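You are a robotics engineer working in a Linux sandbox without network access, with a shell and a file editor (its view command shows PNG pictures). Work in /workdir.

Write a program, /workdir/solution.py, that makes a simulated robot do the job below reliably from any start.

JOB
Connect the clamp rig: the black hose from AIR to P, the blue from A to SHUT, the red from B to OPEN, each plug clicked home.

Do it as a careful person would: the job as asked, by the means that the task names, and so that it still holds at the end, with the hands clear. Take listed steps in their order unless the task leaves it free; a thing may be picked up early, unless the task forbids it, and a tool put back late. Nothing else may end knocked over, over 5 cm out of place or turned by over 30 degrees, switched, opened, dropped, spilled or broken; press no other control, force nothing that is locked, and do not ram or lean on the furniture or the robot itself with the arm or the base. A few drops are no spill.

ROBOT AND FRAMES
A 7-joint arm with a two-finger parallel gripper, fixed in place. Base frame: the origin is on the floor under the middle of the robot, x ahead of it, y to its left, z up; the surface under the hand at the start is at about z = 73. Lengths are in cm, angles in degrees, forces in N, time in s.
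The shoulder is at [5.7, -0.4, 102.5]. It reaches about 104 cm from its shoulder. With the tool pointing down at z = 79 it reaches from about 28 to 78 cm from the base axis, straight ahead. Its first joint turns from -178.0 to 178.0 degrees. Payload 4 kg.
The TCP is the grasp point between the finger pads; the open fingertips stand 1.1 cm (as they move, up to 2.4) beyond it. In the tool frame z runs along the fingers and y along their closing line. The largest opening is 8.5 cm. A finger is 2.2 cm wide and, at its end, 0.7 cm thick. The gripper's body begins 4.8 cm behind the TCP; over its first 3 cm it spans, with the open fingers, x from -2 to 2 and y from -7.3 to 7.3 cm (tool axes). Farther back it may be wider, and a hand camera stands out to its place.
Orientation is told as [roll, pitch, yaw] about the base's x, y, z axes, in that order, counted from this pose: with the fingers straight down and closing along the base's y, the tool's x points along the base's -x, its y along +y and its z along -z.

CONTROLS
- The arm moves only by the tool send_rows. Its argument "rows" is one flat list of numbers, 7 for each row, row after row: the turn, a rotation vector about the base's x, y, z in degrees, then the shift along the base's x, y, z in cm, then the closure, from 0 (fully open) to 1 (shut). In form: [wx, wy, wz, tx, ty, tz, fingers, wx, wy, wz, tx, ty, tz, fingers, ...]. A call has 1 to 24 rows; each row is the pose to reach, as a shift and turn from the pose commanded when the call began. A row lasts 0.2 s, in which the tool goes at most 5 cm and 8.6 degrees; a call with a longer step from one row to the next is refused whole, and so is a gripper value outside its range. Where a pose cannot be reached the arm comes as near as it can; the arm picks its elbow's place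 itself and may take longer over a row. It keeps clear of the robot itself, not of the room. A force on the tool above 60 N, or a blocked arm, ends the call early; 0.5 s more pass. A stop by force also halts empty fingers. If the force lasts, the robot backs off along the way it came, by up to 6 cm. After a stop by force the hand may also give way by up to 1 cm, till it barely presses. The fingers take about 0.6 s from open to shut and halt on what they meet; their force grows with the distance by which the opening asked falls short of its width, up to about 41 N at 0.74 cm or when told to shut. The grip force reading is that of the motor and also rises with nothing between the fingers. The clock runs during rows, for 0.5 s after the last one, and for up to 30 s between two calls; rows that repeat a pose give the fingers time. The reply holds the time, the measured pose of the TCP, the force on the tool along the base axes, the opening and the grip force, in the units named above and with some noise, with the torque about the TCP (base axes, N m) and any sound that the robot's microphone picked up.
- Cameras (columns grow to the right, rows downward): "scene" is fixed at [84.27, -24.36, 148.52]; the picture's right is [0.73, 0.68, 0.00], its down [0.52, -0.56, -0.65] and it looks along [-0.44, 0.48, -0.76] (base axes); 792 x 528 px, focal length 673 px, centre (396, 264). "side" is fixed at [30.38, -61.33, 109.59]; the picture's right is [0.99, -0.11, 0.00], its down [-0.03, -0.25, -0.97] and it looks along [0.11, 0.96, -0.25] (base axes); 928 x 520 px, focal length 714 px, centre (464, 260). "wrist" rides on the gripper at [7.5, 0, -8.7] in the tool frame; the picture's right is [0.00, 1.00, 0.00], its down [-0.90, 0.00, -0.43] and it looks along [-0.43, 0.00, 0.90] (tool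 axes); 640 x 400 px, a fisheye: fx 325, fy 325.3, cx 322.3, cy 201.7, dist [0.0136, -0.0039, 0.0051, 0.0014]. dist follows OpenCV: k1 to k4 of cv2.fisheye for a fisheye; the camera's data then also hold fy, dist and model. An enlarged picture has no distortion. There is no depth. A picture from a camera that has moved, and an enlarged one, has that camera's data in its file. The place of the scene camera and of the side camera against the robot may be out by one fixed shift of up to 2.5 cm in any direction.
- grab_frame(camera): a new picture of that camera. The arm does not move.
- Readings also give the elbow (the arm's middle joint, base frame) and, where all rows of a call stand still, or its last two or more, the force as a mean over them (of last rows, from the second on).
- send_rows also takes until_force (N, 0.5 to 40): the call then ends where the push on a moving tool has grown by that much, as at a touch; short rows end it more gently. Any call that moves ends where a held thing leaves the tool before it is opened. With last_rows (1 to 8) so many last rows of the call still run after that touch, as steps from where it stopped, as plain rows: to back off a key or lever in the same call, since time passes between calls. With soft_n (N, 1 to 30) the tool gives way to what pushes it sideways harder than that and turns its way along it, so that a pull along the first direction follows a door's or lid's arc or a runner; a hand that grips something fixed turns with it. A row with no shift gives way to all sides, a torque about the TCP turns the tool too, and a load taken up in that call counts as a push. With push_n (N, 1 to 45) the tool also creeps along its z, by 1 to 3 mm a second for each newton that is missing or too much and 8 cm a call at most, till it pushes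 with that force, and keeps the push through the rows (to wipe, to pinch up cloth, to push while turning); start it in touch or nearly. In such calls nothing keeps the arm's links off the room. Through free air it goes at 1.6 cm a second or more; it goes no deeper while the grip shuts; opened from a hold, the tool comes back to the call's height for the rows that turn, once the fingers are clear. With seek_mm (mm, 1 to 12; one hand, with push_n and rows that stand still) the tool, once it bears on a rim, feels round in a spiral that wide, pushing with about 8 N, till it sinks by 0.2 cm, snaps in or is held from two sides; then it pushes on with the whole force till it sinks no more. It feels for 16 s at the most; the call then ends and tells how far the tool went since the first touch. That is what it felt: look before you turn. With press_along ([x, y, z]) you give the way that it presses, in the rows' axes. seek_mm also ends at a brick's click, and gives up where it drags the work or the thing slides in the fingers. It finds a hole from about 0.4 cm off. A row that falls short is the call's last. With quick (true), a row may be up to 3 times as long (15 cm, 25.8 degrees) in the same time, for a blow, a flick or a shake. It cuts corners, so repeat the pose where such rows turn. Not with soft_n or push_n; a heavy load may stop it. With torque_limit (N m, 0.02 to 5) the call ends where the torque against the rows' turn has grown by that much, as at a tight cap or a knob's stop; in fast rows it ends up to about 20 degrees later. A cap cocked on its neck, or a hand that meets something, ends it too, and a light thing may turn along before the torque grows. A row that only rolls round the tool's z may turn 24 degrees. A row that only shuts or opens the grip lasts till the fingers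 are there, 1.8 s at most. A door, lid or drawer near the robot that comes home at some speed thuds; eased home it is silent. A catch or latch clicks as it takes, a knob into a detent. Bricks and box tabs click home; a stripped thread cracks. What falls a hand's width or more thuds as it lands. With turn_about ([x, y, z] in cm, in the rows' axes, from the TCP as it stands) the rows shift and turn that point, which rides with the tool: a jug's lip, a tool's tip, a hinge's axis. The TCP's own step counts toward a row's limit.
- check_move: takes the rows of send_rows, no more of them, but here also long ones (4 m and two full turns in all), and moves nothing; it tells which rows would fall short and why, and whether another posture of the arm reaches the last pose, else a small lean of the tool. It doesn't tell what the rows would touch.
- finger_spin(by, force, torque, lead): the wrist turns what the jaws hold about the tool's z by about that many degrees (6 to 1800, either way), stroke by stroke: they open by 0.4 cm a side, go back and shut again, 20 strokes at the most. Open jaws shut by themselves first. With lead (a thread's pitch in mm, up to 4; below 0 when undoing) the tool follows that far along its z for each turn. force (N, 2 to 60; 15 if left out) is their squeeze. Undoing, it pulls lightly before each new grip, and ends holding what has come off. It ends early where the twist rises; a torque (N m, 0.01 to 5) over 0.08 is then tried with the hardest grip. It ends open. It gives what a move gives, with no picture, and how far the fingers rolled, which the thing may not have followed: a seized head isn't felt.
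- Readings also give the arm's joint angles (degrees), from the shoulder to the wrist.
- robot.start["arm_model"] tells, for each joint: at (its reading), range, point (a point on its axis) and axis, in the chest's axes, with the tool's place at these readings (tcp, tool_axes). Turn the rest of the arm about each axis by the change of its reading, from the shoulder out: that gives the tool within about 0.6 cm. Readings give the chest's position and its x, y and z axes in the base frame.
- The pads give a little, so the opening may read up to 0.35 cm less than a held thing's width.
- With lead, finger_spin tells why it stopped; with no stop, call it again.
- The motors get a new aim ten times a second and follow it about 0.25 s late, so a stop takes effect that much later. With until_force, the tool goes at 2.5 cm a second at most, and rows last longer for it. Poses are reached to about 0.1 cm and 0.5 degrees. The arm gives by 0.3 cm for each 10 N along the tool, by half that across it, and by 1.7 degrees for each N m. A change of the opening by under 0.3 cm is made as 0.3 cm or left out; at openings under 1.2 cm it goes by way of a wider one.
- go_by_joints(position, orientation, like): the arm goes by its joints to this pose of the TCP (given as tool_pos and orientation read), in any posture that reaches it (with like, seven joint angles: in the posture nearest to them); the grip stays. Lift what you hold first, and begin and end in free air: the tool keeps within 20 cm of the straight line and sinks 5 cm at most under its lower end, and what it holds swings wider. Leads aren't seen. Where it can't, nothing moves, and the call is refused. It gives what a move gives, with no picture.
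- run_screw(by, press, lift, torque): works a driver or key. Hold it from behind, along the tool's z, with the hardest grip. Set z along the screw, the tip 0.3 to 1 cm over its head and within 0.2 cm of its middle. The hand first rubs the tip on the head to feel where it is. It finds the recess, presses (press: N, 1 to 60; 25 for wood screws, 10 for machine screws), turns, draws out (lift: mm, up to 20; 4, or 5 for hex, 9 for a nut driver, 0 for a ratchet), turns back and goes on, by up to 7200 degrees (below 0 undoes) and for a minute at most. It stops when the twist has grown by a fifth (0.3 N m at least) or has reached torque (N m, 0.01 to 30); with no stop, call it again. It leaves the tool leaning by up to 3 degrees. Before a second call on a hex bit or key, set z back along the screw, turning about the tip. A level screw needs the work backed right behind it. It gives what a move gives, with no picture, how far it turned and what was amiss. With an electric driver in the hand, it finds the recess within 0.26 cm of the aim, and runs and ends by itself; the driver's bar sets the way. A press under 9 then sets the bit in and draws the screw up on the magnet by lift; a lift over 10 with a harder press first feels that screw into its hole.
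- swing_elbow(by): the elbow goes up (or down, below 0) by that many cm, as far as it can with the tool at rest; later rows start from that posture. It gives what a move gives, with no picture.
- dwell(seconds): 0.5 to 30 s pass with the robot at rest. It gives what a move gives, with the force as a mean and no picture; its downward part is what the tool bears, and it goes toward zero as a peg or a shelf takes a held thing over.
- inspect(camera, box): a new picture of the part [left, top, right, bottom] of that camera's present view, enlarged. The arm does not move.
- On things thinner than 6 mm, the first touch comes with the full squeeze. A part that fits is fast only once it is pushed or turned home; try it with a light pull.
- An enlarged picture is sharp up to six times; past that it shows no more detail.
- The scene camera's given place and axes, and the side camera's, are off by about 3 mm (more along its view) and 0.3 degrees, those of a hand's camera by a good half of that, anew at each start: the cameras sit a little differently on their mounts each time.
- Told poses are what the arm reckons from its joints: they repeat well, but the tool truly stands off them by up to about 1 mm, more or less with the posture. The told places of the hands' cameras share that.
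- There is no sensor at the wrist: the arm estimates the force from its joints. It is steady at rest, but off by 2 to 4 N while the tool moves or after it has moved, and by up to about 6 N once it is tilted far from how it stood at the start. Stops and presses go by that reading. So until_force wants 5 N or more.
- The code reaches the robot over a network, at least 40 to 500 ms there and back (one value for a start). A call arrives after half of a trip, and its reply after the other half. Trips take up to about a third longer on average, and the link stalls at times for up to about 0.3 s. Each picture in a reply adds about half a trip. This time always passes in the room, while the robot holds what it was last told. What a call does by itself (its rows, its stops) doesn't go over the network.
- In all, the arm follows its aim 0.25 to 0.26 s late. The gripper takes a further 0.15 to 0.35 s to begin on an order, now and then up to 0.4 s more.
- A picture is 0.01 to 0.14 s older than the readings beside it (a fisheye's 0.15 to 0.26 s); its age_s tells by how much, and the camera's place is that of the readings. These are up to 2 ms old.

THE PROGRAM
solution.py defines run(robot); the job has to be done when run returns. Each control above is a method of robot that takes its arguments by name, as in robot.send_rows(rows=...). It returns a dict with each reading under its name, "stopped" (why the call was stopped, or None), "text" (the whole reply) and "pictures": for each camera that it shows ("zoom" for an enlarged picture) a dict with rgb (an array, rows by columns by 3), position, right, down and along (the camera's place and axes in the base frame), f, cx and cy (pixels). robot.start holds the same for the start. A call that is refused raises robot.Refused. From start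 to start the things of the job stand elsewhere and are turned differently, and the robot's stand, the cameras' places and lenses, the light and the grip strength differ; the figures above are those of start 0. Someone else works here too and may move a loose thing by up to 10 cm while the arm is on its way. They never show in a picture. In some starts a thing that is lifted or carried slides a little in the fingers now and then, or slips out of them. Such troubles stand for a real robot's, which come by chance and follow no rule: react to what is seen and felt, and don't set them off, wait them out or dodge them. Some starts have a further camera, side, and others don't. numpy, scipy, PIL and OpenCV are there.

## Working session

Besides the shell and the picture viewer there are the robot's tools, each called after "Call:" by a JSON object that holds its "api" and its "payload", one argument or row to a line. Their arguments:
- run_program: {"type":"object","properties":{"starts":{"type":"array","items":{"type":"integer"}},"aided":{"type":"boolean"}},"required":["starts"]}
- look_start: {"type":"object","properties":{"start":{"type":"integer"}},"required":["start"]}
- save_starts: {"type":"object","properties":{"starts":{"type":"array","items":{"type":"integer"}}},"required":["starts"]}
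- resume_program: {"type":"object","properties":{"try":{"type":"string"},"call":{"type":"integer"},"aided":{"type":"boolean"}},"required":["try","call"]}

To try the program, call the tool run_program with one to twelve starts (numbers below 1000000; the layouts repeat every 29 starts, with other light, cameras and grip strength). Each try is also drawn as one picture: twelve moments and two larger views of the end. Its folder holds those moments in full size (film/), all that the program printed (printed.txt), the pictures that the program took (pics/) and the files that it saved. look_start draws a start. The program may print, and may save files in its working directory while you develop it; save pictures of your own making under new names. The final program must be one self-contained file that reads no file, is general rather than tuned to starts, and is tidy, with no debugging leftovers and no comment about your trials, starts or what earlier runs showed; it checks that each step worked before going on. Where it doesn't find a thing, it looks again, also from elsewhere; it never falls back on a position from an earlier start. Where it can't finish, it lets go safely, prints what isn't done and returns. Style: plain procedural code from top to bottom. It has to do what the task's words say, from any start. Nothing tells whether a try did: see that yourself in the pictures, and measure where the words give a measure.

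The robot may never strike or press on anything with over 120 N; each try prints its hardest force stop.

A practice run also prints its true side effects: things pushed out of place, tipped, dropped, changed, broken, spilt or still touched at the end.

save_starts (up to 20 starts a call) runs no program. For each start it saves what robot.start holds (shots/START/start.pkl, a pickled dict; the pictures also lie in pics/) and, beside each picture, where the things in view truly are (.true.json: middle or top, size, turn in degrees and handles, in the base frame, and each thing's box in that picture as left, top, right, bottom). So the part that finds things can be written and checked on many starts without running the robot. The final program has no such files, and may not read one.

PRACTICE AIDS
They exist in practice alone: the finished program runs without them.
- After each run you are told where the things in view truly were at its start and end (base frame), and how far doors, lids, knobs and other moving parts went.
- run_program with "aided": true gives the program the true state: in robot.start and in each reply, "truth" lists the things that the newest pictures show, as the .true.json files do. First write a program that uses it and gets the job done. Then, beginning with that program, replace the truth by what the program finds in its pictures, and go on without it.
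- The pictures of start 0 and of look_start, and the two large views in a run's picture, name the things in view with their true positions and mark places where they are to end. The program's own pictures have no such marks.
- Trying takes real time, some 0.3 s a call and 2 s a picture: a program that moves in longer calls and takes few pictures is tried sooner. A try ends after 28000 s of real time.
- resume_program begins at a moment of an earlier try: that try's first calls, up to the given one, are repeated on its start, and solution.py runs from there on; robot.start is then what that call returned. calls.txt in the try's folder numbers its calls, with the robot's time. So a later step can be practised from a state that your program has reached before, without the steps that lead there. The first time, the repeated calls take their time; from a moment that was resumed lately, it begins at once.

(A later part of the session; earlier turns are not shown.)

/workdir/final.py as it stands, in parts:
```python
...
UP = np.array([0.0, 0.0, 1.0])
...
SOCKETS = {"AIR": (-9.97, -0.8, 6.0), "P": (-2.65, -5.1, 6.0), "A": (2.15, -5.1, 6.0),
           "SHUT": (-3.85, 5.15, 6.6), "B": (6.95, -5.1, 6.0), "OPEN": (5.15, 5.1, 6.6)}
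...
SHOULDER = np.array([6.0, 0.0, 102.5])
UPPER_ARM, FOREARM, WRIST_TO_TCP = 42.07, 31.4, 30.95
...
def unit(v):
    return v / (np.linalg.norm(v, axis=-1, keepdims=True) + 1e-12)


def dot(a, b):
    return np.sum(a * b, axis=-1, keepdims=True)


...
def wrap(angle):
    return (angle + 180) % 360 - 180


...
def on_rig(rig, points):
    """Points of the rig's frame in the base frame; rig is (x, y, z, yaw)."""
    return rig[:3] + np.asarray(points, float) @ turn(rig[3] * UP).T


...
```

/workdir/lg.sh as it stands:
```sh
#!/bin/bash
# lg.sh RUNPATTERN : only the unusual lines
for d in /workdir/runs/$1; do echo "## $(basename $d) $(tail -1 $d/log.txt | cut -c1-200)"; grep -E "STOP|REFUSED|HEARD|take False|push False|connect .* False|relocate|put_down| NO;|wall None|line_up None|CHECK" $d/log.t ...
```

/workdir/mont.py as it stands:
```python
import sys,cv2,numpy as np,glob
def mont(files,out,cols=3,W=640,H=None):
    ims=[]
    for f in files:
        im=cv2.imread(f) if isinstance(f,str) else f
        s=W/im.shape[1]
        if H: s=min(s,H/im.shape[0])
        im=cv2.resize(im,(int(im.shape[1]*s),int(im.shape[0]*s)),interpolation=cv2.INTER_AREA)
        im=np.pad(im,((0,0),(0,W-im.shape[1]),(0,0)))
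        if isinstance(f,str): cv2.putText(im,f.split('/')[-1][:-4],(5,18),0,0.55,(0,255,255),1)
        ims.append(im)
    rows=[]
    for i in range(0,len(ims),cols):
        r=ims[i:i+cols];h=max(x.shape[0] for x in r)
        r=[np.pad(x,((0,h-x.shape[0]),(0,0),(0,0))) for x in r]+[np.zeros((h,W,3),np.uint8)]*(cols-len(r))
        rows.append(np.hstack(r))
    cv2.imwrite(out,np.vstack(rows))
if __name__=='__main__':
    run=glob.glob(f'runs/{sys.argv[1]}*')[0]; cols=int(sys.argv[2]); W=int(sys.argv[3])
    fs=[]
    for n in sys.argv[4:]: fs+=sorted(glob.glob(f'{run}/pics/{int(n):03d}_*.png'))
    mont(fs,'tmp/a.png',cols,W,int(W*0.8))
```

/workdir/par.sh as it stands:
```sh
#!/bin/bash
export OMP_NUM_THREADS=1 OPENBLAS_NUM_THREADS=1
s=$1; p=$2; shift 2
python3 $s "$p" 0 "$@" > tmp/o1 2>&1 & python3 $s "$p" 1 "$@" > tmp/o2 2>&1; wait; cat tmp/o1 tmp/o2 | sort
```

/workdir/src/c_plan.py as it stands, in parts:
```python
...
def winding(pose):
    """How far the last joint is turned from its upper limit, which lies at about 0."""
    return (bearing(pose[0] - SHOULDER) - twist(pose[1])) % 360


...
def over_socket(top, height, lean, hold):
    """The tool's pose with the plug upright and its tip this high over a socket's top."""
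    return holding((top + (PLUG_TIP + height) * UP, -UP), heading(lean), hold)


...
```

```bash
cd /workdir; ./lg.sh "02[01]_*" 200
```

```text
## 020_start24 [145 p44 664s] check_rig (array([ 53.08,   0.94,  72.8 , 281.6 ]), 0.65) A 4.1 z-0.07 xy0.05; AIR 4.4 z-0.08 xy0.08; B 4.7 z-0.09 xy0.04; OPEN 4.6 z0.00 xy0.08; P 4.1 z-0.09 xy0.07; SHUT 4.5 z-0.04 xy
[18 p9 429s] check_rig (array([ 53.  ,   0.92,  73.14, 281.5 ]), 0.68) A 3.7 z-0.04 xy0.05; AIR 4.5 z-0.05 xy0.09; B 0.0 z-0.27 xy0.03 NO; B 0.0 z-0.53 xy0.36 NO; OPEN 0.0 z-0.36 xy0.03 NO; OPEN 0.0 z
[46 p16 482s] put_down
[46 p16 482s] relocate
[46 p16 482s] == connect B False cpu 9
## 021_start100 [347 p97 604s] check_rig (array([ 55.34,  -0.98,  72.76, 292.05]), 0.66) A 4.4 z0.10 xy0.10; AIR 4.7 z0.00 xy0.11; B 4.6 z-0.02 xy0.05; OPEN 4.4 z-0.01 xy0.05; P 4.1 z-0.06 xy0.04; SHUT 4.7 z0.03 xy0.
[138 p40 256s] STOP stopped in row 6: the force on the tool changed by as much as was asked; the commanded pos [51.5, -6.57, 81.82] [3.6, -0.1, 1.4] [-37.5, 67.7, 0.4, 75.2, -46.8, 93.1, -29.4]
[140 p40 257s]   push False [3.3, -0.5, -0.1] [(-0.12, 1.4), (-0.09, 7.3), (-0.07, 12.6)] [1.7, -0.7, 12.6] q[-38  68   0  75 -47  94 -29]
[149 p44 271s] STOP stopped in row 6: the force on the tool changed by as much as was asked; the commanded pos [51.46, -6.87, 81.81] [3.1, -0.7, 1.3] [-38.2, 67.8, -0.1, 75.3, -46.7, 92.8, -28.4]
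[151 p44 273s]   push False [3.0, -0.5, 0.3] [(-0.09, 1.3), (-0.09, 6.4), (-0.07, 13.1)] [0.9, -0.7, 13.1] q[-38  68   0  75 -47  93 -28]
[168 p50 293s]   push False [3.8, -0.1, 0.7] [(0.75, 2.9), (0.8, 6.4), (0.8, 12.8), (0.81, 18.8), (0.82, 24.0), (0.83, 29.6)] [2.2, -0.5, 29.6] q[-38  70  -1  75 -47  92 -28]
[218 p65 379s] STOP stopped in row 5: the force on the tool changed by as much as was asked; the commanded pos [58.83, 5.73, 83.14] [1.8, -1.0, -1.3] [16.0, 62.0, -20.2, 63.4, 48.1, 92.1, 35.5]
[272 p79 499s] STOP stopped in row 6: the force on the tool changed by as much as was asked; the commanded pos [52.02, -11.09, 81.67] [1.0, -0.8, 0.0] [-29.5, 65.1, 31.2, 108.6, -87.9, 98.4, -8.1]
[280 p79 505s]   push False [2.2, -0.6, 0.0] [(0.1, 0.0), (0.26, 3.8), (0.37, 6.5), (0.55, 9.8), (0.64, 14.5), (0.73, 19.0), (0.82, 22.8), (0.92, 26.4), (0.94, 31.3)] [-7.1, -1.5, 31.3] q[-31  67  30 
## 021_start101 [283 p79 504s] check_rig (array([ 47.59,  -0.66,  72.78, 289.96]), 0.63) A 4.0 z0.06 xy0.09; AIR 4.0 z0.16 xy0.09; B 4.1 z0.03 xy0.01; OPEN 4.7 z0.04 xy0.03; P 4.1 z0.01 xy0.05; SHUT 4.6 z0.03 xy0.02;
## 021_start102 [353 p99 632s] check_rig (array([ 50.46, -10.21,  72.79, 293.98]), 0.58) A 3.4 z0.12 xy0.13; AIR 4.3 z-0.03 xy0.11; B 4.4 z0.16 xy0.07; OPEN 4.7 z0.06 xy0.04; P 3.8 z0.02 xy0.08; SHUT 4.0 z0.01 xy0.05
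[36 p11 58s] put_down
[36 p11 58s] relocate
[36 p11 58s] == connect AIR False cpu 7
[68 p21 114s] STOP stopped in row 5: the held thing left the tool; the commanded pose is now the measured one [43.08, 17.31, 82.03] [1.3, -2.8, -0.3] [-48.2, 62.8, -54.7, 126.1, -25.6, 11.7, 119.5]
[68 p21 114s] take False cost 1.3 [-0.78  0.    2.03] a39.0 s0.0 side[ 0. -0.  1.] L-44 w124 spin169 arc0 near [(3.66, 0.03)] width 0.0 23.3 q[-48  63 -55 126 -26  12 120] | true [43.2, 18.6, 73.7] y-
[71 p21 119s] put_down
[71 p21 119s] == connect AIR False cpu 13
## 021_start103 [298 p85 522s] check_rig (array([ 47.81,  -4.15,  72.81, 267.32]), 0.65) A 3.8 z0.06 xy0.06; AIR 5.0 z0.08 xy0.13; B 4.5 z0.04 xy0.03; OPEN 4.7 z0.12 xy0.04; P 4.4 z0.10 xy0.09; SHUT 4.9 z0.12 xy0.07;
[272 p78 492s] STOP stopped in row 5: the force on the tool changed by as much as was asked; the commanded pos [53.56, -9.27, 83.47] [3.8, 3.2, -0.5] [-6.8, 63.0, -10.2, 53.7, 20.3, 100.2, 16.8]
[275 p78 494s]   push False [3.2, 2.1, 0.2] [(-0.32, -0.5), (-0.31, 5.2), (-0.31, 10.7), (-0.3, 15.9)] [1.2, 4.2, 15.9] q[ -7  64 -10  53  20 101  17]
## 021_start104 [502 p134 887s] check_rig (array([ 44.55,  -2.26,  72.89, 297.64]), 0.62) A 4.7 z0.06 xy0.07; AIR 4.4 z-0.01 xy0.09; B 4.9 z0.11 xy0.09; OPEN 4.9 z0.06 xy0.01; P 4.8 z0.02 xy0.07; SHUT 4.0 z0.04 xy0.0
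[86 p26 150s] STOP out of reach [37.63, -4.31, 83.77] [-3.5, 3.4, 1.9] [-60.9, 124.4, -152.3, 137.5, 80.9, 117.5, 175.5]
[89 p26 152s] STOP out of reach [37.68, -4.34, 83.5] [-4.2, 2.7, 2.3] [-60.8, 124.4, -151.7, 137.9, 81.6, 117.6, 175.4]
[92 p26 155s] STOP out of reach [37.76, -3.87, 83.14] [-2.3, 2.1, 3.0] [-60.7, 124.3, -150.3, 138.4, 82.3, 117.0, 175.4]
[94 p26 157s] STOP stopped in row 1: the arm was blocked (upper arm on something outside); the commanded pose [37.76, -3.45, 82.89] [-4.4, 3.4, 0.9] [-60.8, 124.2, -148.9, 138.6, 82.6, 116.1, 175.1]
[98 p26 160s] STOP out of reach [37.8, -3.77, 82.83] [-6.3, 3.4, 10.3] [-60.7, 124.3, -149.3, 139.0, 83.2, 116.7, 175.2]
[98 p26 160s]   push False [-3.4, 2.4, 2.0] [(-0.96, 1.9), (-0.79, 2.5), (-0.69, 2.3), (-0.69, 2.3), (-0.38, 2.5), (-0.33, 3.0), (-0.33, 3.0), (-0.08, 7.5), (-0.08, 0.9), (-0.07, 1.3), (-0.06, 6.1), (
[103 p28 167s] STOP out of reach [37.33, -4.22, 88.04] [-2.7, 1.5, 1.9] [-61.3, 124.6, -161.1, 135.0, 74.1, 115.2, 175.8]
[106 p30 170s] STOP stopped in row 2: the arm was blocked (upper arm on something outside); the commanded pose [37.5, -4.34, 88.01] [-1.7, 1.0, 2.1] [-61.2, 124.5, -161.2, 135.0, 74.3, 115.4, 175.8]
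[107 p30 171s] STOP stopped in row 3: the arm was blocked (upper arm on something outside); the commanded pose [37.53, -4.92, 88.0] [-1.5, 2.5, 1.9] [-60.1, 124.6, -163.5, 135.3, 74.4, 117.5, 175.4]
[110 p30 173s] STOP out of reach [37.55, -4.8, 87.73] [-2.8, 2.2, 3.2] [-60.0, 124.6, -163.2, 136.1, 75.1, 117.5, 175.1]
[113 p30 176s] STOP out of reach [37.57, -4.8, 87.54] [-1.1, 2.2, 2.5] [-60.0, 124.6, -163.0, 136.6, 75.5, 117.6, 175.4]
[115 p30 178s] STOP out of reach [37.59, -4.75, 87.35] [-2.6, 3.1, 1.2] [-60.0, 124.6, -162.6, 137.0, 75.8, 117.7, 174.9]
[116 p30 179s] STOP stopped in row 1: the arm was blocked (upper arm on something outside); the commanded pose [37.59, -4.35, 87.22] [-2.4, 2.2, 2.2] [-60.3, 124.5, -161.3, 137.2, 76.1, 116.7, 175.2]
[119 p30 182s] STOP out of reach [37.72, -4.44, 87.02] [-1.3, 2.1, 3.7] [-60.3, 124.5, -161.0, 137.6, 76.8, 116.8, 175.8]
[119 p30 182s]   push False [-1.7, 1.0, 2.1] [(-5.6, 1.9), (-5.49, 2.6), (-5.36, 2.7), (-5.33, 3.2), (-5.24, 2.9), (-5.14, 2.3), (-5.14, 2.5), (-4.95, 1.2), (-4.95, 1.2), (-4.82, 2.2), (-4.73, 2.1), (
[124 p32 188s] STOP out of reach [37.34, -4.09, 88.05] [-1.4, 0.8, 2.6] [-61.9, 124.5, -160.4, 135.0, 74.1, 114.4, 175.6]
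[127 p34 191s] STOP out of reach [37.44, -4.13, 87.99] [-2.7, 0.3, 3.2] [-61.8, 124.5, -160.2, 135.1, 74.4, 114.4, 175.7]
[128 p34 192s] STOP stopped in row 2: the arm was blocked (upper arm on something outside); the commanded pose [37.49, -4.24, 87.98] [-3.6, -0.1, 2.0] [-61.8, 124.5, -160.4, 135.1, 74.4, 114.6, 175.7]
[130 p34 194s] STOP stopped in row 1: the arm was blocked (upper arm on something outside); the commanded pose [37.59, -4.89, 87.9] [-4.5, 0.5, 2.3] [-60.3, 124.5, -163.2, 135.7, 74.8, 117.2, 175.4]
[133 p34 196s] STOP out of reach [37.59, -4.82, 87.66] [-1.6, 1.7, 4.5] [-60.3, 124.5, -162.8, 136.4, 75.3, 117.3, 175.1]
[136 p34 199s] STOP out of reach [37.64, -4.86, 87.47] [-2.7, 1.8, 1.2] [-60.3, 124.5, -162.6, 136.8, 75.8, 117.4, 175.5]
[138 p34 201s] STOP out of reach [37.6, -4.79, 87.3] [-3.2, 2.3, 1.4] [-60.2, 124.5, -162.3, 137.1, 76.0, 117.5, 175.0]
[139 p34 202s] STOP stopped in row 1: the arm was blocked (upper arm on something outside); the commanded pose [37.65, -4.49, 87.23] [-3.1, 2.9, -0.5] [-60.3, 124.5, -161.3, 137.3, 76.3, 116.7, 175.0]
[140 p34 203s]   push False [-2.7, 0.3, 3.2] [(-5.5, 2.0), (-5.53, 1.8), (-5.42, 2.3), (-5.37, 2.7), (-5.17, 4.5), (-5.18, 4.5), (-5.09, 2.5), (-5.0, 1.2), (-4.99, 1.2), (-4.82, 1.4), (-4.82, 1.4), (-
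[143 p35 208s] STOP stopped in row 5: the arm was blocked (upper arm on something outside); the commanded pose [37.3, -3.96, 88.4] [-3.7, 2.1, 1.7] [-62.0, 124.5, -160.4, 134.4, 73.3, 113.8, 175.7]
[149 p35 225s] put_down
[149 p35 225s] == connect P False cpu 18
[170 p42 266s] STOP stopped in row 8: the force on the tool changed by as much as was asked; the commanded pos [34.14, 4.57, 78.0] [-4.7, -2.2, 2.1] [-60.4, 54.0, -33.7, 135.1, -43.5, 21.2, -4.8]
[225 p56 364s] put_down
[225 p56 364s] relocate
[225 p56 364s] == connect A False cpu 29
[304 p77 542s] put_down
[304 p77 542s] relocate
[304 p77 542s] == connect SHUT False cpu 43
[380 p98 677s] put_down
[380 p98 677s] relocate
[380 p98 677s] == connect B False cpu 56
[424 p112 762s] STOP stopped in row 6: the force on the tool changed by as much as was asked; the commanded pos [43.06, -13.45, 82.2] [-2.4, -2.3, 2.3] [-47.0, 59.8, -0.1, 84.3, -35.0, 87.3, -25.3]
[426 p112 764s]   push False [-2.0, 0.4, 0.4] [(0.05, 2.3), (0.06, 8.2), (0.07, 14.7)] [-2.7, -3.3, 14.7] q[-47  60   0  84 -35  88 -25]
[435 p116 777s] STOP stopped in row 6: the force on the tool changed by as much as was asked; the commanded pos [43.06, -13.59, 82.18] [-2.9, -0.7, 3.0] [-47.1, 60.1, 0.1, 83.9, -35.1, 87.8, -24.9]
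[437 p116 779s]   push False [-3.0, 0.3, 2.7] [(0.06, 3.0), (0.06, 9.1), (0.07, 15.1)] [-4.1, -0.5, 15.1] q[-47  60   0  84 -35  88 -25]
## 021_start105 [379 p104 758s] check_rig (array([ 51.01,   5.04,  72.75, 285.08]), 0.61) A 3.8 z0.03 xy0.06; AIR 5.0 z-0.05 xy0.10; B 3.8 z0.03 xy0.03; OPEN 4.8 z0.13 xy0.07; P 4.4 z0.01 xy0.08; SHUT 4.7 z0.07 xy0.1
[33 p11 64s] STOP stopped in row 6: the held thing left the tool; the commanded pose is now the measured one [45.73, 32.56, 80.71] [1.3, 3.0, -2.2] [104.5, 72.2, 61.6, 133.7, 3.7, -31.7, -79.2]
[33 p11 64s] take False cost 3.6 [-0.78  0.    2.03] a39.0 s0.0 side[-0.  -0.1  1. ] L-26 w208 spin249 arc0 near [(4.17, 0.16)] width 0.0 21.9 q[104  72  62 134   4 -32 -79] | true [47.2, 32.9, 73.9] 
[36 p11 71s] put_down
[36 p11 71s] == connect AIR False cpu 6
[121 p36 215s] STOP stopped in row 6: the force on the tool changed by as much as was asked; the commanded pos [44.16, 7.43, 82.37] [0.9, 2.2, -3.6] [60.0, 44.6, 13.6, 134.4, 87.6, 43.0, 2.9]
[123 p36 217s]   push False [0.4, 2.4, -4.8] [(0.15, -3.6), (0.13, 4.3), (0.14, 11.0)] [-0.9, 3.7, 11.0] q[ 60  45  14 134  87  43   3]
[176 p51 331s]   line_up None from 280.0
[184 p51 359s] put_down
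[184 p51 359s] == connect A False cpu 26
[302 p85 590s] CHECK would fall short: row 2, 3 (row 2: joint 3, 7 at its end (1 is at the shoulder); short by 11.8 cm and 0.0 degrees; another posture of the arm reaches the last pose)
## 021_start106 [539 p180 853s] check_rig (array([ 55.83,  20.3 ,  72.75, 309.34]), 0.56) A 4.7 z0.12 xy0.12; AIR 4.0 z0.17 xy0.07; B 3.9 z0.20 xy0.06; OPEN 4.4 z0.12 xy0.06; P 3.5 z0.23 xy0.20; SHUT 4.6 z0.06 xy0.01
[15 p7 20s] wall None
[22 p10 29s] wall None
[29 p13 38s] wall None
[64 p28 88s] relocate
[64 p28 88s] == connect AIR False cpu 15
[78 p34 105s] wall None
[85 p37 115s] wall None
[92 p40 124s] wall None
[127 p55 176s] relocate
[127 p55 176s] == connect AIR False cpu 30
[141 p61 194s] wall None
[148 p64 202s] wall None
[155 p67 210s] wall None
[190 p82 258s] relocate
[190 p82 258s] == connect AIR False cpu 45
[204 p88 276s] wall None
[211 p91 285s] wall None
[426 p148 666s] put_down
[426 p148 666s] relocate
[426 p148 666s] == connect B False cpu 80
[470 p162 746s] STOP stopped in row 6: the force on the tool changed by as much as was asked; the commanded pos [57.1, 9.79, 82.05] [1.5, -0.6, 1.1] [-16.3, 70.5, -2.6, 61.7, -45.4, 94.5, -38.8]
[473 p162 749s]   push False [1.9, -2.4, 1.5] [(0.08, 1.1), (0.08, 6.8), (0.08, 12.1), (0.1, 16.8)] [-1.8, -2.0, 16.8] q[-16  71  -3  62 -46  95 -39]
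## 021_start107 [284 p79 641s] check_rig (array([ 49.48,  -5.52,  72.64, 275.69]), 0.59) A 4.1 z0.05 xy0.07; AIR 4.2 z0.19 xy0.07; B 3.6 z0.03 xy0.04; OPEN 4.9 z0.06 xy0.04; P 3.5 z0.01 xy0.10; SHUT 4.8 z0.05 xy0.01;
## 021_start108 [289 p79 486s] check_rig (array([ 61.45,  22.49,  72.75, 301.76]), 0.6) A 4.2 z0.05 xy0.11; AIR 4.9 z0.11 xy0.09; B 3.7 z0.12 xy0.07; OPEN 5.1 z0.07 xy0.02; P 3.4 z0.04 xy0.10; SHUT 5.0 z0.00 xy0.01;
## 021_start109 [281 p79 588s] check_rig (array([ 47.79,   5.19,  72.76, 259.64]), 0.63) A 3.4 z0.00 xy0.11; AIR 4.5 z0.11 xy0.06; B 3.4 z-0.05 xy0.10; OPEN 5.0 z0.09 xy0.11; P 4.3 z0.21 xy0.09; SHUT 4.8 z-0.02 xy0.0
## 021_start110 [292 p82 588s] check_rig (array([ 55.39, -13.62,  72.86, 286.82]), 0.59) A 4.1 z0.12 xy0.08; AIR 4.1 z0.03 xy0.10; B 4.6 z0.12 xy0.06; OPEN 4.8 z0.10 xy0.06; P 4.3 z0.02 xy0.05; SHUT 4.1 z0.03 xy0.04;
## 021_start19 [397 p112 738s] check_rig (array([ 55.96,  20.2 ,  72.82, 309.49]), 0.63) A 4.0 z0.08 xy0.08; AIR 4.1 z-0.01 xy0.10; B 4.5 z0.01 xy0.10; OPEN 4.9 z-0.00 xy0.06; P 4.0 z-0.03 xy0.08; SHUT 4.7 z-0.01 xy
[15 p7 22s] wall None
[228 p64 428s] put_down
[228 p64 428s] relocate
[228 p64 428s] == connect B False cpu 33
[263 p74 491s] put_down
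[263 p74 491s] relocate
[263 p74 491s] == connect B False cpu 41
[298 p84 554s] put_down
[298 p84 554s] relocate
[298 p84 554s] == connect B False cpu 49
```

View /workdir/runs/021_start104/film.png

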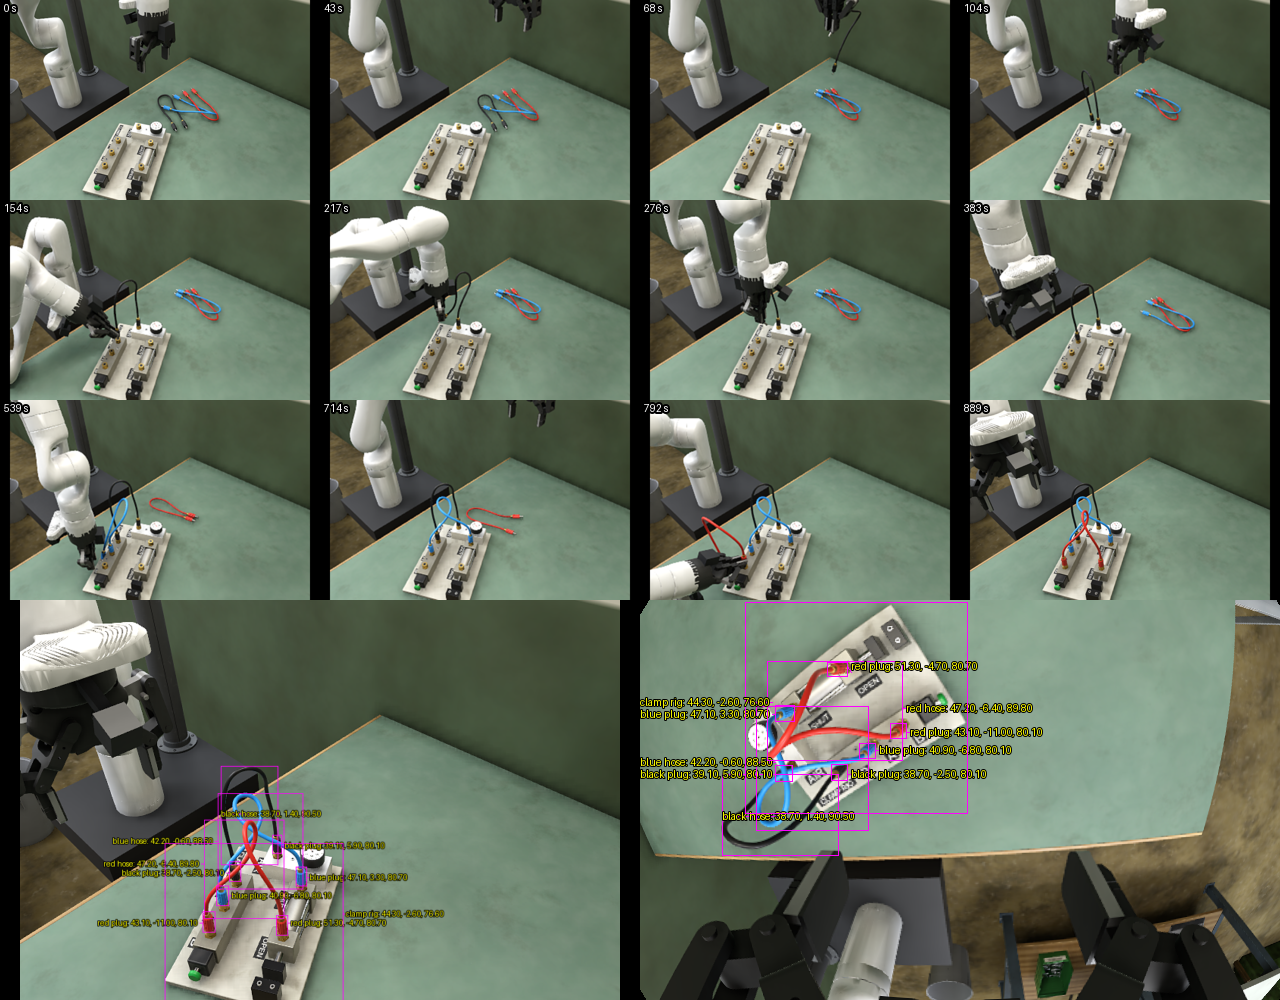

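```bash
cd /workdir; sed -n 1,26p runs/021_start104/log.txt | cut -c1-250; ./par.sh t31.py "021_*" > tmp/s31.txt; cat tmp/s31.txt | awk '$1>=50 || /\*\*\*/'; ls runs/021_start104; sed -n 70,90p runs/021_start104/calls.txt
```

```text
[8 p4 15s] fit_rig [ 44.41  -2.24  73.15 297.56] [([44.3, -2.6, 76.6], -63.0)]
[8 p4 15s] check_rig (array([ 44.46,  -2.2 ,  73.18, 297.64]), 0.71)
[15 p7 23s] wall (90, 58.6)
[22 p10 32s] find black [4.12, 4.12, 4.11, 4.04, 4.04, 4.04] 
      [47.14 20.73 73.69] y-120 t92 loc[-19.3  12.9   0.7] | true [47.1, 20.4, 73.7] y-73.0 t92 
      [45.17 17.27 73.64] y-119 t90 loc[-17.2   9.6   0.6] | true [45.2, 17.0, 73.7] y-119.0 t90
[33 p11 61s] take True cost 3.2 [-0.78  0.    2.03] a39.0 s0.0 side[-0. -0.  1.] L-28 w238 spin-60 arc0 near [(4.12, 0.19)] width 1.4 41.6 q[  95   59   52  120   34   19 -124] | true [47.1, 20.4, 73.7] y-73.0 t92
[38 p12 72s]   held [-0.89 -0.33  2.04] a42.6 s0.3 m9.2 [39.45  6.23 86.73] y174 t3 | true [39.2, 6.3, 86.7] y98.0 t3
[42 p14 77s]   socket [39.37  5.86 79.09] [ 0.28 -0.37  0.09] loc [-9.52 -0.72  6.09] m0.64
[43 p15 77s]   held [-0.89 -0.34  2.05] a42.8 s0.2 m8.7 [39.04  6.16 82.38] y180 t0 | true [38.7, 6.2, 82.3] y98.0 t0
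[49 p15 86s]   push True [-3.0, 1.1, 2.3] [(0.61, 5.3), (0.68, 10.0), (0.83, 15.0), (1.24, 12.6), (1.23, 7.5)] [-2.7, -0.8, 7.5] q[-37  43 -13 121 -42  46 -27]
[52 p15 91s] == connect AIR True cpu 7
[59 p18 104s] check_rig (array([ 44.46,  -2.26,  73.03, 297.39]), 0.7) AIR 5.1 z0.03 xy0.06;
[66 p21 113s] find black [3.29, 1.3, 0.93, 0.93, 0.89, 0.84] 
      [31.97  9.41 75.22] y-60 t7 loc[-16.1  -5.7   2.5] | true [32.0, 9.1, 75.2] y87.0 t6
[67 p21 118s] JOINTS None [12.0, 3.2, -24.4, 110.6, 1.7, 66.6, 51.0] [35. 20.  0. 80.  0. 80. 64.]
[75 p22 132s] take True cost 4.2 [-0.45  0.    1.96] a39.0 s0.0 side[-0.9  0.5  0.1] L-68 w116 spin142 arc111 near [(4.48, 0.32)] width 1.4 41.9 q[ 42  40 -17 115  37  63   1] | true [32.0, 9.1, 75.2] y87.0 t6
[79 p23 141s]   held [-0.62 -0.32  2.17] a39.3 s1.7 m8.3 [39.03 -2.33 86.68] y64 t2 | true [38.8, -2.1, 86.7] y-133.0 t2
[79 p23 141s]   line_up 235.0 from 230.0
[83 p25 146s]   socket [39.   -2.6  79.04] [ 0.33 -0.35  0.04] loc [-2.18 -4.97  6.04] m0.67
[84 p26 146s]   held [-0.61 -0.33  2.16] a39.3 s1.5 m8.0 [38.58 -2.35 82.39] y-116 t0 | true [38.3, -2.1, 82.3] y-128.0 t0
[86 p26 150s] STOP out of reach [37.63, -4.31, 83.77] [-3.5, 3.4, 1.9] [-60.9, 124.4, -152.3, 137.5, 80.9, 117.5, 175.5]
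[89 p26 152s] STOP out of reach [37.68, -4.34, 83.5] [-4.2, 2.7, 2.3] [-60.8, 124.4, -151.7, 137.9, 81.6, 117.6, 175.4]
[92 p26 155s] STOP out of reach [37.76, -3.87, 83.14] [-2.3, 2.1, 3.0] [-60.7, 124.3, -150.3, 138.4, 82.3, 117.0, 175.4]
[94 p26 157s] STOP stopped in row 1: the arm was blocked (upper arm on something outside); the commanded pose [37.76, -3.45, 82.89] [-4.4, 3.4, 0.9] [-60.8, 124.2, -148.9, 138.6, 82.6, 116.1, 175.1]
[98 p26 160s] STOP out of reach [37.8, -3.77, 82.83] [-6.3, 3.4, 10.3] [-60.7, 124.3, -149.3, 139.0, 83.2, 116.7, 175.2]
      ~~~~^^^^^^^^^^^^^^^^^^^
      ~~~~^^^^^^^^^^^^^^^^^^^
    h=held[c['views'][-1][0]]; p,R=h['views'][0][3]; hold=h['found'][0]; q=p+R@(hold[0]+0.25*hold[1])
    h=held[c['views'][-1][0]]; p,R=h['views'][0][3]; hold=h['found'][0]; q=p+R@(hold[0]+0.25*hold[1])
  File "/workdir/t31.py", line 14, in <module>
  File "/workdir/t31.py", line 14, in <module>
KeyError: 14
KeyError: 14
Traceback (most recent call last):
Traceback (most recent call last):
calls.txt
cases.pkl
film
film.png
log.txt
pics
printed.txt
solution.py
70 122.5 s send_rows
71 122.6 s inspect
72 125.8 s send_rows
73 128.0 s send_rows
74 129.9 s send_rows
75 131.6 s send_rows
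76 136.7 s send_rows
77 138.2 s send_rows
78 140.8 s send_rows
79 141.0 s inspect
80 143.4 s send_rows
81 143.6 s inspect
82 145.9 s send_rows
83 146.1 s inspect
84 146.5 s inspect
85 148.7 s send_rows
86 149.8 s send_rows
87 150.6 s send_rows
88 151.5 s send_rows
89 152.3 s send_rows
90 153.2 s send_rows
```

```bash
cd /workdir; cat > t39.py <<'E'
from dev import *
import re
def arm_points(pose, swivel):
    wrist = pose[0] - WRIST_TO_TCP * pose[1][..., 2]
    line, length = unit(wrist - SHOULDER), np.linalg.norm(wrist - SHOULDER, axis=-1, keepdims=True)
    foot = (UPPER_ARM ** 2 - FOREARM ** 2 + length ** 2) / (2 * length)
    radius = np.sqrt(np.maximum(UPPER_ARM ** 2 - foot ** 2, 0))
    upward = unit(UP - dot(UP, line) * line)
    out = np.cos(np.radians(swivel)) * upward + np.sin(np.radians(swivel)) * np.cross(line, upward)
    return SHOULDER + foot * line + radius * out, wrist
def delta(pose,sw=0):
    e,w=arm_points(pose,sw); f=(w-e)@pose[1]
    return wrap(np.degrees(np.arctan2(f[1],-f[0]))-winding(pose))
rows=[]
for d in sorted(glob.glob('runs/01[569]_*')+glob.glob('runs/021_*')):
    if not os.path.exists(d+'/log.txt'): continue
    rig=None; cur=None; q=None
    for l in open(d+'/log.txt'):
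        m=re.search(r'fit_rig \[(.*?)\]',l)
        if m: rig=np.array(m[1].split(),float); rig[2]=73
        m=re.search(r'take True cost (\S+) \[(.*?)\] a(\S+) .* L(\S+) w(\S+) spin(\S+) arc(\S+) .* q\[(.*?)\]',l)
        if m and m[4]!='nan': cur=m; q=None
        m=re.search(r'push .* q\[(.*?)\]',l) or (re.search(r'STOP out of reach.*\[(.*?)\]$',l))
        if m and q is None: q=np.array(m[1].replace(',',' ').split(),float)
        m=re.search(r'== connect (\w+) (\w+)',l)
        if m and cur and q is not None and cur[7]!='0':
            a=np.radians(float(cur[3])); hold=(np.array(cur[2].split(),float),np.array([np.sin(a),0,np.cos(a)]))
            pose=over_socket(on_rig(rig,SOCKETS[m[1]]),0,float(cur[4])+rig[3],hold); w,sp=float(cur[5]),float(cur[6])
            q0=np.array(cur[8].split(),float)
            up=180-(w-sp); up=up+wrap(180-winding(pose)-up)
            rows.append((abs(up-delta(pose)),f"{d[5:]:14s}{m[1]:5s}{m[2]:6s} start up{180-w:5.0f} real{q0[6]:5.0f} q2{q0[1]:4.0f} | end up{up:5.0f} pred{up-delta(pose):5.0f} real{q[6]:5.0f}  q {q.astype(int)}"))
        if m: cur=None
rows.sort(reverse=True); print(len(rows)); print('\n'.join(r[1] for r in rows[:32]))
E
python3 t39.py
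```

```text
122
016_start5    P    True   start up   89 real   54 q2  50 | end up  180 pred  359 real  143  q [ 36  37  21 125  33 -19 143]
015_start17   P    True   start up  140 real  152 q2  67 | end up  237 pred  349 real  176  q [ -74  122 -133  140   86  102  176]
021_start104  P    False  start up   64 real    1 q2  40 | end up  236 pred  349 real  176  q [ -60  124 -152  137   80  117  175]
015_start28   P    True   start up   82 real   11 q2  36 | end up  227 pred  345 real  167  q [-176   95  -97  136   97   58  167]
019_start20   P    True   start up   46 real   33 q2  65 | end up  227 pred  332 real  160  q [-80  71 -84 136  93  41 160]
016_start9    P    True   start up   91 real   25 q2  43 | end up  237 pred  330 real  175  q [ -72  112 -124  133   89   96  175]
016_start5    OPEN True   start up -155 real  -98 q2  49 | end up  -83 pred  -67 real  -72  q [ -7  70 -18  39 -16  81 -72]
019_start21   OPEN True   start up -136 real  -66 q2  62 | end up  -97 pred  -67 real  -74  q [ -8  67 -21  51 -21  70 -74]
015_start1    OPEN True   start up -144 real  -75 q2  67 | end up  -92 pred  -66 real  -72  q [-12  71 -23  44 -18  78 -72]
021_start108  OPEN True   start up -138 real  -79 q2  60 | end up  -87 pred  -65 real  -71  q [ -6  75 -25  33 -15  86 -71]
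016_start5    SHUT True   start up -139 real  -81 q2  59 | end up  -90 pred  -64 real  -72  q [ -5  70 -26  46 -15  77 -72]
019_start21   SHUT True   start up -143 real  -82 q2  51 | end up   82 pred   63 real   59  q [ 37  71 -17  36  46  92  59]
015_start6    OPEN True   start up -122 real  -51 q2  55 | end up  -88 pred  -63 real  -68  q [ -5  71 -16  44 -29  79 -68]
015_start6    SHUT True   start up -134 real  -79 q2  59 | end up  -86 pred  -63 real  -71  q [  3  73 -26  37 -13  84 -71]
021_start108  SHUT True   start up -132 real  -72 q2  47 | end up   83 pred   63 real   58  q [ 36  71 -22  37  50  93  58]
016_start10   SHUT True   start up -117 real  -51 q2  48 | end up  -88 pred  -56 real  -60  q [-41  67 -21  57 -25  76 -60]
015_start1    SHUT True   start up -161 real -156 q2  50 | end up -100 pred  -55 real  -55  q [ -5  71  -5  54 -51  79 -55]
016_start10   OPEN True   start up -122 real  -48 q2  57 | end up  -89 pred  -54 real  -62  q [-48  61 -19  66 -23  69 -62]
019_start19   OPEN True   start up  -69 real  -48 q2  70 | end up  -77 pred  -54 real  -52  q [  1  70   5  43 -40  93 -52]
021_start19   OPEN True   start up -121 real  -54 q2  53 | end up  -77 pred  -54 real  -59  q [ -7  71 -20  44 -19  87 -59]
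019_start27   OPEN True   start up -115 real  -43 q2  50 | end up  -86 pred  -52 real  -59  q [-41  61 -17  66 -24  71 -59]
021_start106  SHUT True   start up  179 real  127 q2  20 | end up   72 pred   52 real   55  q [45 59 10 58 16 77 55]
021_start106  OPEN True   start up -119 real  -52 q2  47 | end up  -67 pred  -51 real  -56  q [  1  70 -14  37 -15  92 -56]
021_start19   SHUT True   start up -127 real  -71 q2  46 | end up   72 pred   50 real   40  q [ 35  70 -29  47  55  99  40]
019_start19   SHUT True   start up  133 real   61 q2  38 | end up   72 pred   50 real   52  q [48 66  9 48 24 88 52]
015_start6    P    True   start up -113 real  -64 q2  44 | end up  -85 pred  -49 real  -56  q [ -2  60 -16  69 -25  72 -56]
021_start110  OPEN True   start up -119 real  -58 q2  42 | end up   66 pred   48 real   42  q [ -6  69 -16  42  41  98  42]
019_start21   P    True   start up  -86 real  -46 q2  47 | end up  -82 pred  -48 real  -48  q [  0  60  -5  68 -33  76 -48]
019_start23   OPEN True   start up -120 real  -58 q2  41 | end up   65 pred   48 real   41  q [ -9  67 -20  46  42  95  41]
021_start108  P    True   start up -141 real  -82 q2  53 | end up  -82 pred  -48 real  -57  q [ -7  60 -22  70 -19  70 -57]
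019_start25   SHUT True   start up -106 real  -38 q2  44 | end up   73 pred   47 real   39  q [  7  63 -15  59  44  88  39]
021_start110  SHUT True   start up  -97 real  -32 q2  40 | end up   77 pred   46 real   39  q [  4  60 -16  66  46  85  39]
```

```bash
cd /workdir; sed -i "s/h=held\[c\['views'\]\[-1\]\[0\]\];/h=held.get(c['views'][-1][0]) or held[c['views'][-1][0]+1];/" t31.py; ./par.sh t31.py "021_*" > tmp/s31.txt; cat tmp/s31.txt | awk '$1>=50 || /\*\*\*/'; grep -B7 -A1 "push False" runs/021_start100/log.txt runs/021_start103/log.txt runs/021_start105/log.txt -h | grep -v STOP | cut -c1-220
```

```text
 37 along+0.61 side+0.03 z-0.19 plugz+0.05 prior-0.04 +0.00 plugal-0.03 m0.69 021_start103 77 ***
 38 along+0.69 side-0.00 z-0.22 plugz+0.03 prior+0.65 +0.08 plugal-0.06 m0.69 021_start103 75 ***
 50 along+0.09 side+0.03 z+0.19 plugz+0.16 prior+0.15 +0.02 plugal-0.06 m0.62 021_start103 25 
 50 along+0.11 side-0.02 z+0.05 plugz-0.02 prior+0.00 -0.08 plugal-0.05 m0.50 021_start107 64 
 51 along+0.08 side-0.08 z-0.03 plugz-0.04 prior+0.03 +0.20 plugal-0.17 m0.58 021_start105 64 
 51 along+0.09 side+0.07 z+0.15 plugz+0.14 prior-0.05 -0.17 plugal+0.08 m0.59 021_start106 126 
 51 along-0.01 side-0.02 z+0.09 plugz+0.10 prior+0.27 +0.09 plugal+0.04 m0.61 021_start103 14 
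 52 along+0.01 side+0.01 z+0.10 plugz+0.07 prior+0.06 +0.01 plugal-0.00 m0.58 021_start104 45 
 52 along+0.15 side+0.03 z-0.01 plugz-0.02 prior-0.15 +0.15 plugal-0.16 m0.63 021_start105 35 
 53 along+0.10 side+0.00 z+0.06 plugz+0.05 prior+0.20 -0.07 plugal-0.04 m0.60 021_start101 50 
 54 along+0.06 side+0.03 z+0.02 plugz-0.07 prior-0.21 +0.13 plugal-0.14 m0.64 021_start105 39 
 54 along+0.09 side+0.03 z-0.01 plugz-0.06 prior+0.05 -0.00 plugal-0.12 m0.52 021_start102 59 
 54 along+0.11 side-0.01 z+0.07 plugz+0.06 prior+0.02 -0.11 plugal-0.05 m0.55 021_start107 39 
 55 along+0.06 side-0.00 z+0.03 plugz-0.04 prior+0.13 +0.07 plugal+0.05 m0.59 021_start110 42 
 55 along-0.03 side-0.05 z+0.11 plugz+0.07 prior+0.00 -0.17 plugal+0.04 m0.52 021_start19 42 
 56 along+0.00 side-0.02 z-0.06 plugz-0.11 prior+0.10 +0.30 plugal-0.03 m0.53 021_start109 39 
 56 along-0.00 side+0.02 z+0.06 plugz+0.03 prior-0.27 -0.28 plugal+0.02 m0.62 021_start104 69 
 58 along+0.02 side+0.02 z-0.05 plugz-0.05 prior+0.04 +0.21 plugal-0.14 m0.57 021_start105 89 
 59 along+0.02 side+0.05 z+0.06 plugz-0.01 prior-0.09 -0.05 plugal-0.08 m0.57 021_start102 70 
 59 along-0.01 side+0.06 z+0.01 plugz+0.07 prior-0.22 -0.26 plugal+0.02 m0.59 021_start104 119 
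 59 along-0.06 side-0.01 z+0.20 plugz+0.12 prior-0.11 -0.01 plugal+0.07 m0.55 021_start103 64 
 59 along-0.10 side+0.01 z+0.03 plugz-0.05 prior-0.04 +0.02 plugal-0.00 m0.57 021_start102 84 
 59 along-0.16 side+0.10 z+0.10 plugz+0.08 prior-0.39 -0.28 plugal+0.01 m0.57 021_start104 115 
 59 along-0.23 side+0.02 z+0.10 plugz+0.07 prior-0.40 -0.26 plugal+0.07 m0.56 021_start104 111 
 60 along+0.07 side-0.02 z+0.24 plugz+0.25 prior+0.17 -0.35 plugal+0.13 m0.62 021_start108 39 
 60 along-0.09 side+0.05 z+0.28 plugz+0.27 prior+0.10 -0.31 plugal+0.17 m0.60 021_start108 64 
 61 along-0.16 side-0.04 z+0.08 plugz+0.01 prior+0.24 +0.04 plugal+0.25 m0.56 021_start19 17 
 61 along-0.21 side-0.07 z+0.31 plugz+0.26 prior+0.06 -0.35 plugal+0.23 m0.62 021_start108 14 
 63 along+0.10 side+0.03 z+0.10 plugz+0.07 prior+0.27 +0.10 plugal-0.03 m0.64 021_start106 101 
 63 along+0.20 side+0.05 z+0.01 plugz-0.02 prior+0.03 +0.02 plugal-0.16 m0.58 021_start110 17 
 64 along+0.01 side+0.12 z+0.16 plugz+0.04 prior-0.10 -0.14 plugal+0.08 m0.57 021_start106 165 
 64 along+0.13 side+0.02 z+0.04 plugz+0.00 prior+0.15 -0.13 plugal+0.03 m0.56 021_start19 97 
 64 along+0.26 side+0.07 z+0.06 plugz+0.07 prior+0.14 -0.16 plugal+0.07 m0.63 021_start106 161 ***
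 67 along-0.10 side+0.03 z-0.05 plugz-0.10 prior+0.08 +0.34 plugal-0.02 m0.33 021_start109 64 
 68 along+0.35 side-0.03 z-0.01 plugz+0.05 prior+0.26 -0.18 plugal+0.02 m0.27 021_start100 53 ***
 68 along+0.54 side-0.06 z-0.10 plugz+0.05 prior+0.53 -0.19 plugal+0.09 m0.28 021_start100 43 ***
 68 along+0.59 side+0.01 z-0.12 plugz+0.05 prior+0.52 -0.19 plugal+0.04 m0.27 021_start100 39 ***
 68 along+0.68 side+0.02 z-0.19 plugz-0.02 prior+0.67 -0.18 plugal+0.09 m0.28 021_start100 47 ***
 68 along+0.83 side-0.01 z-0.22 plugz-0.02 prior+0.06 +0.01 plugal+0.00 m0.27 021_start100 49 ***
 70 along+0.27 side+0.00 z+0.01 plugz+0.07 prior+0.19 -0.29 plugal+0.08 m0.27 021_start100 78 ***
 72 along+0.29 side+0.07 z+0.02 plugz-0.01 prior+0.14 -0.28 plugal+0.02 m0.28 021_start100 82 ***
      [45.1  35.04 73.72] y92 t91 loc[-37.1   4.4   0.7] | true [45.3, 34.8, 73.7] y92.0 t90 
      [45.17 30.75 73.88] y99 t99 loc[-33.1   2.8   0.8] | true [45.3, 30.5, 73.9] y104.0 t98
[126 p36 220s] take True cost 4.9 [-0.53  0.    2.16] a63.0 s0.0 side[0.  0.1 1. ] L-22 w29 spin81 arc0 near [(4.96, 0.34)] width 1.41 32.9 q[ 26  66 -11  48  -4  99 155] | true [45.3, 30.5, 73.9] y104.0 t98
[131 p37 245s]   held [-0.52 -0.11  2.16] a68.4 s-1.2 m8.4 [51.41 -4.92 86.74] y-167 t6 | true [51.3, -4.9, 86.7] y148.0 t6
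[135 p39 250s]   socket [51.56 -4.38 78.88] [ 0.2   0.52 -0.12] loc [ 1.75 -4.72  5.88] m0.27
[136 p40 250s]   held [-0.54 -0.11  2.18] a67.9 s-1.2 m8.7 [51.35 -4.76 86.45] y-3 t1 | true [51.2, -4.8, 86.4] y147.0 t0
[140 p40 257s]   push False [3.3, -0.5, -0.1] [(-0.12, 1.4), (-0.09, 7.3), (-0.07, 12.6)] [1.7, -0.7, 12.6] q[-38  68   0  75 -47  94 -29]
[142 p41 260s]   held [-0.53 -0.11  2.16] a68.1 s-0.6 m8.6 [51.52 -4.33 85.57] y98 t1 | true [51.4, -4.4, 85.6] y148.0 t1
[146 p43 266s]   socket [51.57 -4.37 78.9 ] [ 0.21  0.52 -0.1 ] loc [ 1.74 -4.71  5.9 ] m0.28
[147 p44 266s]   held [-0.55 -0.11  2.2 ] a67.7 s-0.6 m8.4 [51.3  -4.81 86.45] y29 t0 | true [51.2, -4.9, 86.4] y147.0 t1
[151 p44 273s]   push False [3.0, -0.5, 0.3] [(-0.09, 1.3), (-0.09, 6.4), (-0.07, 13.1)] [0.9, -0.7, 13.1] q[-38  68   0  75 -47  93 -28]
[153 p45 275s]   held [-0.54 -0.11  2.17] a68.1 s-0.4 m8.8 [51.52 -4.58 85.62] y179 t0 | true [51.4, -4.6, 85.6] y147.0 t1
[157 p47 281s]   socket [51.56 -4.23 78.81] [ 0.2   0.66 -0.19] loc [ 1.61 -4.66  5.81] m0.28
[158 p48 281s]   held [-0.54 -0.11  2.18] a67.9 s-0.4 m8.5 [51.36 -4.81 86.38] y92 t0 | true [51.2, -4.9, 86.4] y147.0 t1
[160 p49 283s]   socket [51.55 -4.17 78.78] [-0.01  0.06 -0.04] loc [ 1.55 -4.65  5.78] m0.27
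[161 p50 283s]   held [-0.54 -0.11  2.17] a68.0 s-0.4 m8.6 [51.54 -4.2  86.18] y-124 t0 | true [51.4, -4.2, 86.2] y147.0 t1
[168 p50 293s]   push False [3.8, -0.1, 0.7] [(0.75, 2.9), (0.8, 6.4), (0.8, 12.8), (0.81, 18.8), (0.82, 24.0), (0.83, 29.6)] [2.2, -0.5, 29.6] q[-38  70  -1  75 -47  92 -28]
[170 p51 296s]   held [-0.52 -0.11  2.15] a68.4 s-0.3 m8.7 [51.46 -3.98 83.74] y145 t0 | true [51.3, -4.0, 83.7] y147.0 t1
--
[252 p74 447s] JOINTS None [39.9, 39.9, -21.5, 57.9, 13.8, 84.5, 154.7] [ 50.  20.   0.  80.   0.  80. 164.]
[260 p75 460s] take True cost 11.5 [-0.53  0.    2.16] a63.0 s0.0 side[-0.  0.  1.] L-62 w16 spin17 arc0 near [(4.74, 0.36)] width 1.41 32.9 q[ 43  75 -19  24  10 109 162] | true [42.6, 42.9, 73.7] y122.0 t90
[262 p75 480s] JOINTS None [61.1, 26.9, 21.5, 60.8, -9.6, 94.2, -172.2] [  50.   20.    0.   80.    0.   80. -175.]
[265 p76 488s]   held [-0.49 -0.1   2.13] a70.8 s0.2 m7.5 [53.17 -9.34 86.67] y138 t8 | true [53.1, -9.3, 86.7] y105.0 t8
[269 p78 493s]   socket [53.5  -9.39 79.01] [ 0.34 -0.05  0.01] loc [ 7.12 -4.8   6.01] m0.27
[270 p79 493s]   held [-0.52 -0.1   2.17] a69.9 s0.1 m7.2 [53.22 -9.3  86.97] y-68 t1 | true [53.1, -9.3, 86.9] y105.0 t0
[280 p79 505s]   push False [2.2, -0.6, 0.0] [(0.1, 0.0), (0.26, 3.8), (0.37, 6.5), (0.55, 9.8), (0.64, 14.5), (0.73, 19.0), (0.82, 22.8), (0.92, 26.4), (0.94, 31.3)] [-7.1, -1.5, 31.3] q[-31  67  30 107 -88 100  -7]
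[282 p80 508s]   held [-0.48 -0.1   2.14] a73.2 s-0.2 m7.1 [53.45 -9.39 83.7 ] y145 t3 | true [53.3, -9.3, 83.7] y106.0 t3
--
[258 p72 472s] take True cost 2.9 [-0.47  0.    1.93] a33.0 s0.0 side[ 0.9 -0.5 -0.1] L113 w270 spin137 arc166 near [(4.9, 0.08)] width 1.37 29.5 q[-77  38 -17 124 -38  41 -21] | true [36.5, -13.3, 75.2] y139.0 t7
[262 p73 481s]   held [-0.5  -0.01  1.94] a37.3 s0.5 m9.1 [52.65 -9.43 87.24] y-76 t4 | true [52.6, -9.5, 87.2] y-81.0 t5
[266 p75 486s]   socket [52.02 -9.83 79.38] [-0.58 -0.3  -0.22] loc [5.48 4.53 6.38] m0.69
[267 p76 486s]   held [-0.5  -0.    1.94] a37.5 s0.7 m9.6 [52.66 -9.5  82.83] y-91 t1 | true [52.6, -9.5, 82.8] y-82.0 t1
[269 p77 488s]   socket [52.06 -9.82 79.41] [0.04 0.01 0.03] loc [5.46 4.57 6.41] m0.69
[270 p78 488s]   held [-0.49  0.01  1.93] a37.4 s0.9 m9.5 [52.12 -9.78 82.65] y-149 t0 | true [52.1, -9.8, 82.6] y-82.0 t0
[275 p78 494s]   push False [3.2, 2.1, 0.2] [(-0.32, -0.5), (-0.31, 5.2), (-0.31, 10.7), (-0.3, 15.9)] [1.2, 4.2, 15.9] q[ -7  64 -10  53  20 101  17]
[277 p79 497s]   held [-0.5  -0.01  1.93] a37.2 s0.2 m9.6 [52.15 -9.8  85.98] y17 t1 | true [52.1, -9.8, 85.9] y-81.0 t1
--
      [42.22 10.92 76.36] y30 t11 loc[-8.  -6.8  3.6] | true [42.1, 11.0, 76.4] y-23.0 t12
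[103 p31 187s] JOINTS None [11.3, 9.2, -21.3, 104.2, 3.6, 67.1, 95.7] [ 30.  20.   0.  80.   0.  80. 111.]
[111 p32 200s] take True cost 2.1 [-0.3   0.    2.05] a51.0 s0.0 side[-0.9 -0.4  0.2] L-146 w69 spin10 arc41 near [(4.7, 0.13)] width 1.4 26.8 q[ 64  36   9 125  53  44  26] | true [42.1, 11.0, 76.4] y-23.0 t12
[114 p33 206s]   held [-0.15 -0.01  1.87] a51.5 s0.4 m8.6 [45.14  6.32 86.78] y13 t1 | true [45.2, 6.2, 86.8] y-13.0 t1
[118 p35 211s]   socket [45.31  6.4  78.99] [-0.02  0.21 -0.01] loc [-2.86 -5.06  5.99] m0.63
[119 p36 211s]   held [-0.13 -0.01  1.85] a52.2 s0.4 m8.8 [45.32  6.16 82.48] y65 t1 | true [45.4, 6.0, 82.5] y-13.0 t0
[123 p36 217s]   push False [0.4, 2.4, -4.8] [(0.15, -3.6), (0.13, 4.3), (0.14, 11.0)] [-0.9, 3.7, 11.0] q[ 60  45  14 134  87  43   3]
[125 p37 220s]   held [-0.17 -0.01  1.87] a53.9 s-0.2 m8.5 [45.3   6.36 85.55] y67 t2 | true [45.4, 6.2, 85.6] y-13.0 t3
```

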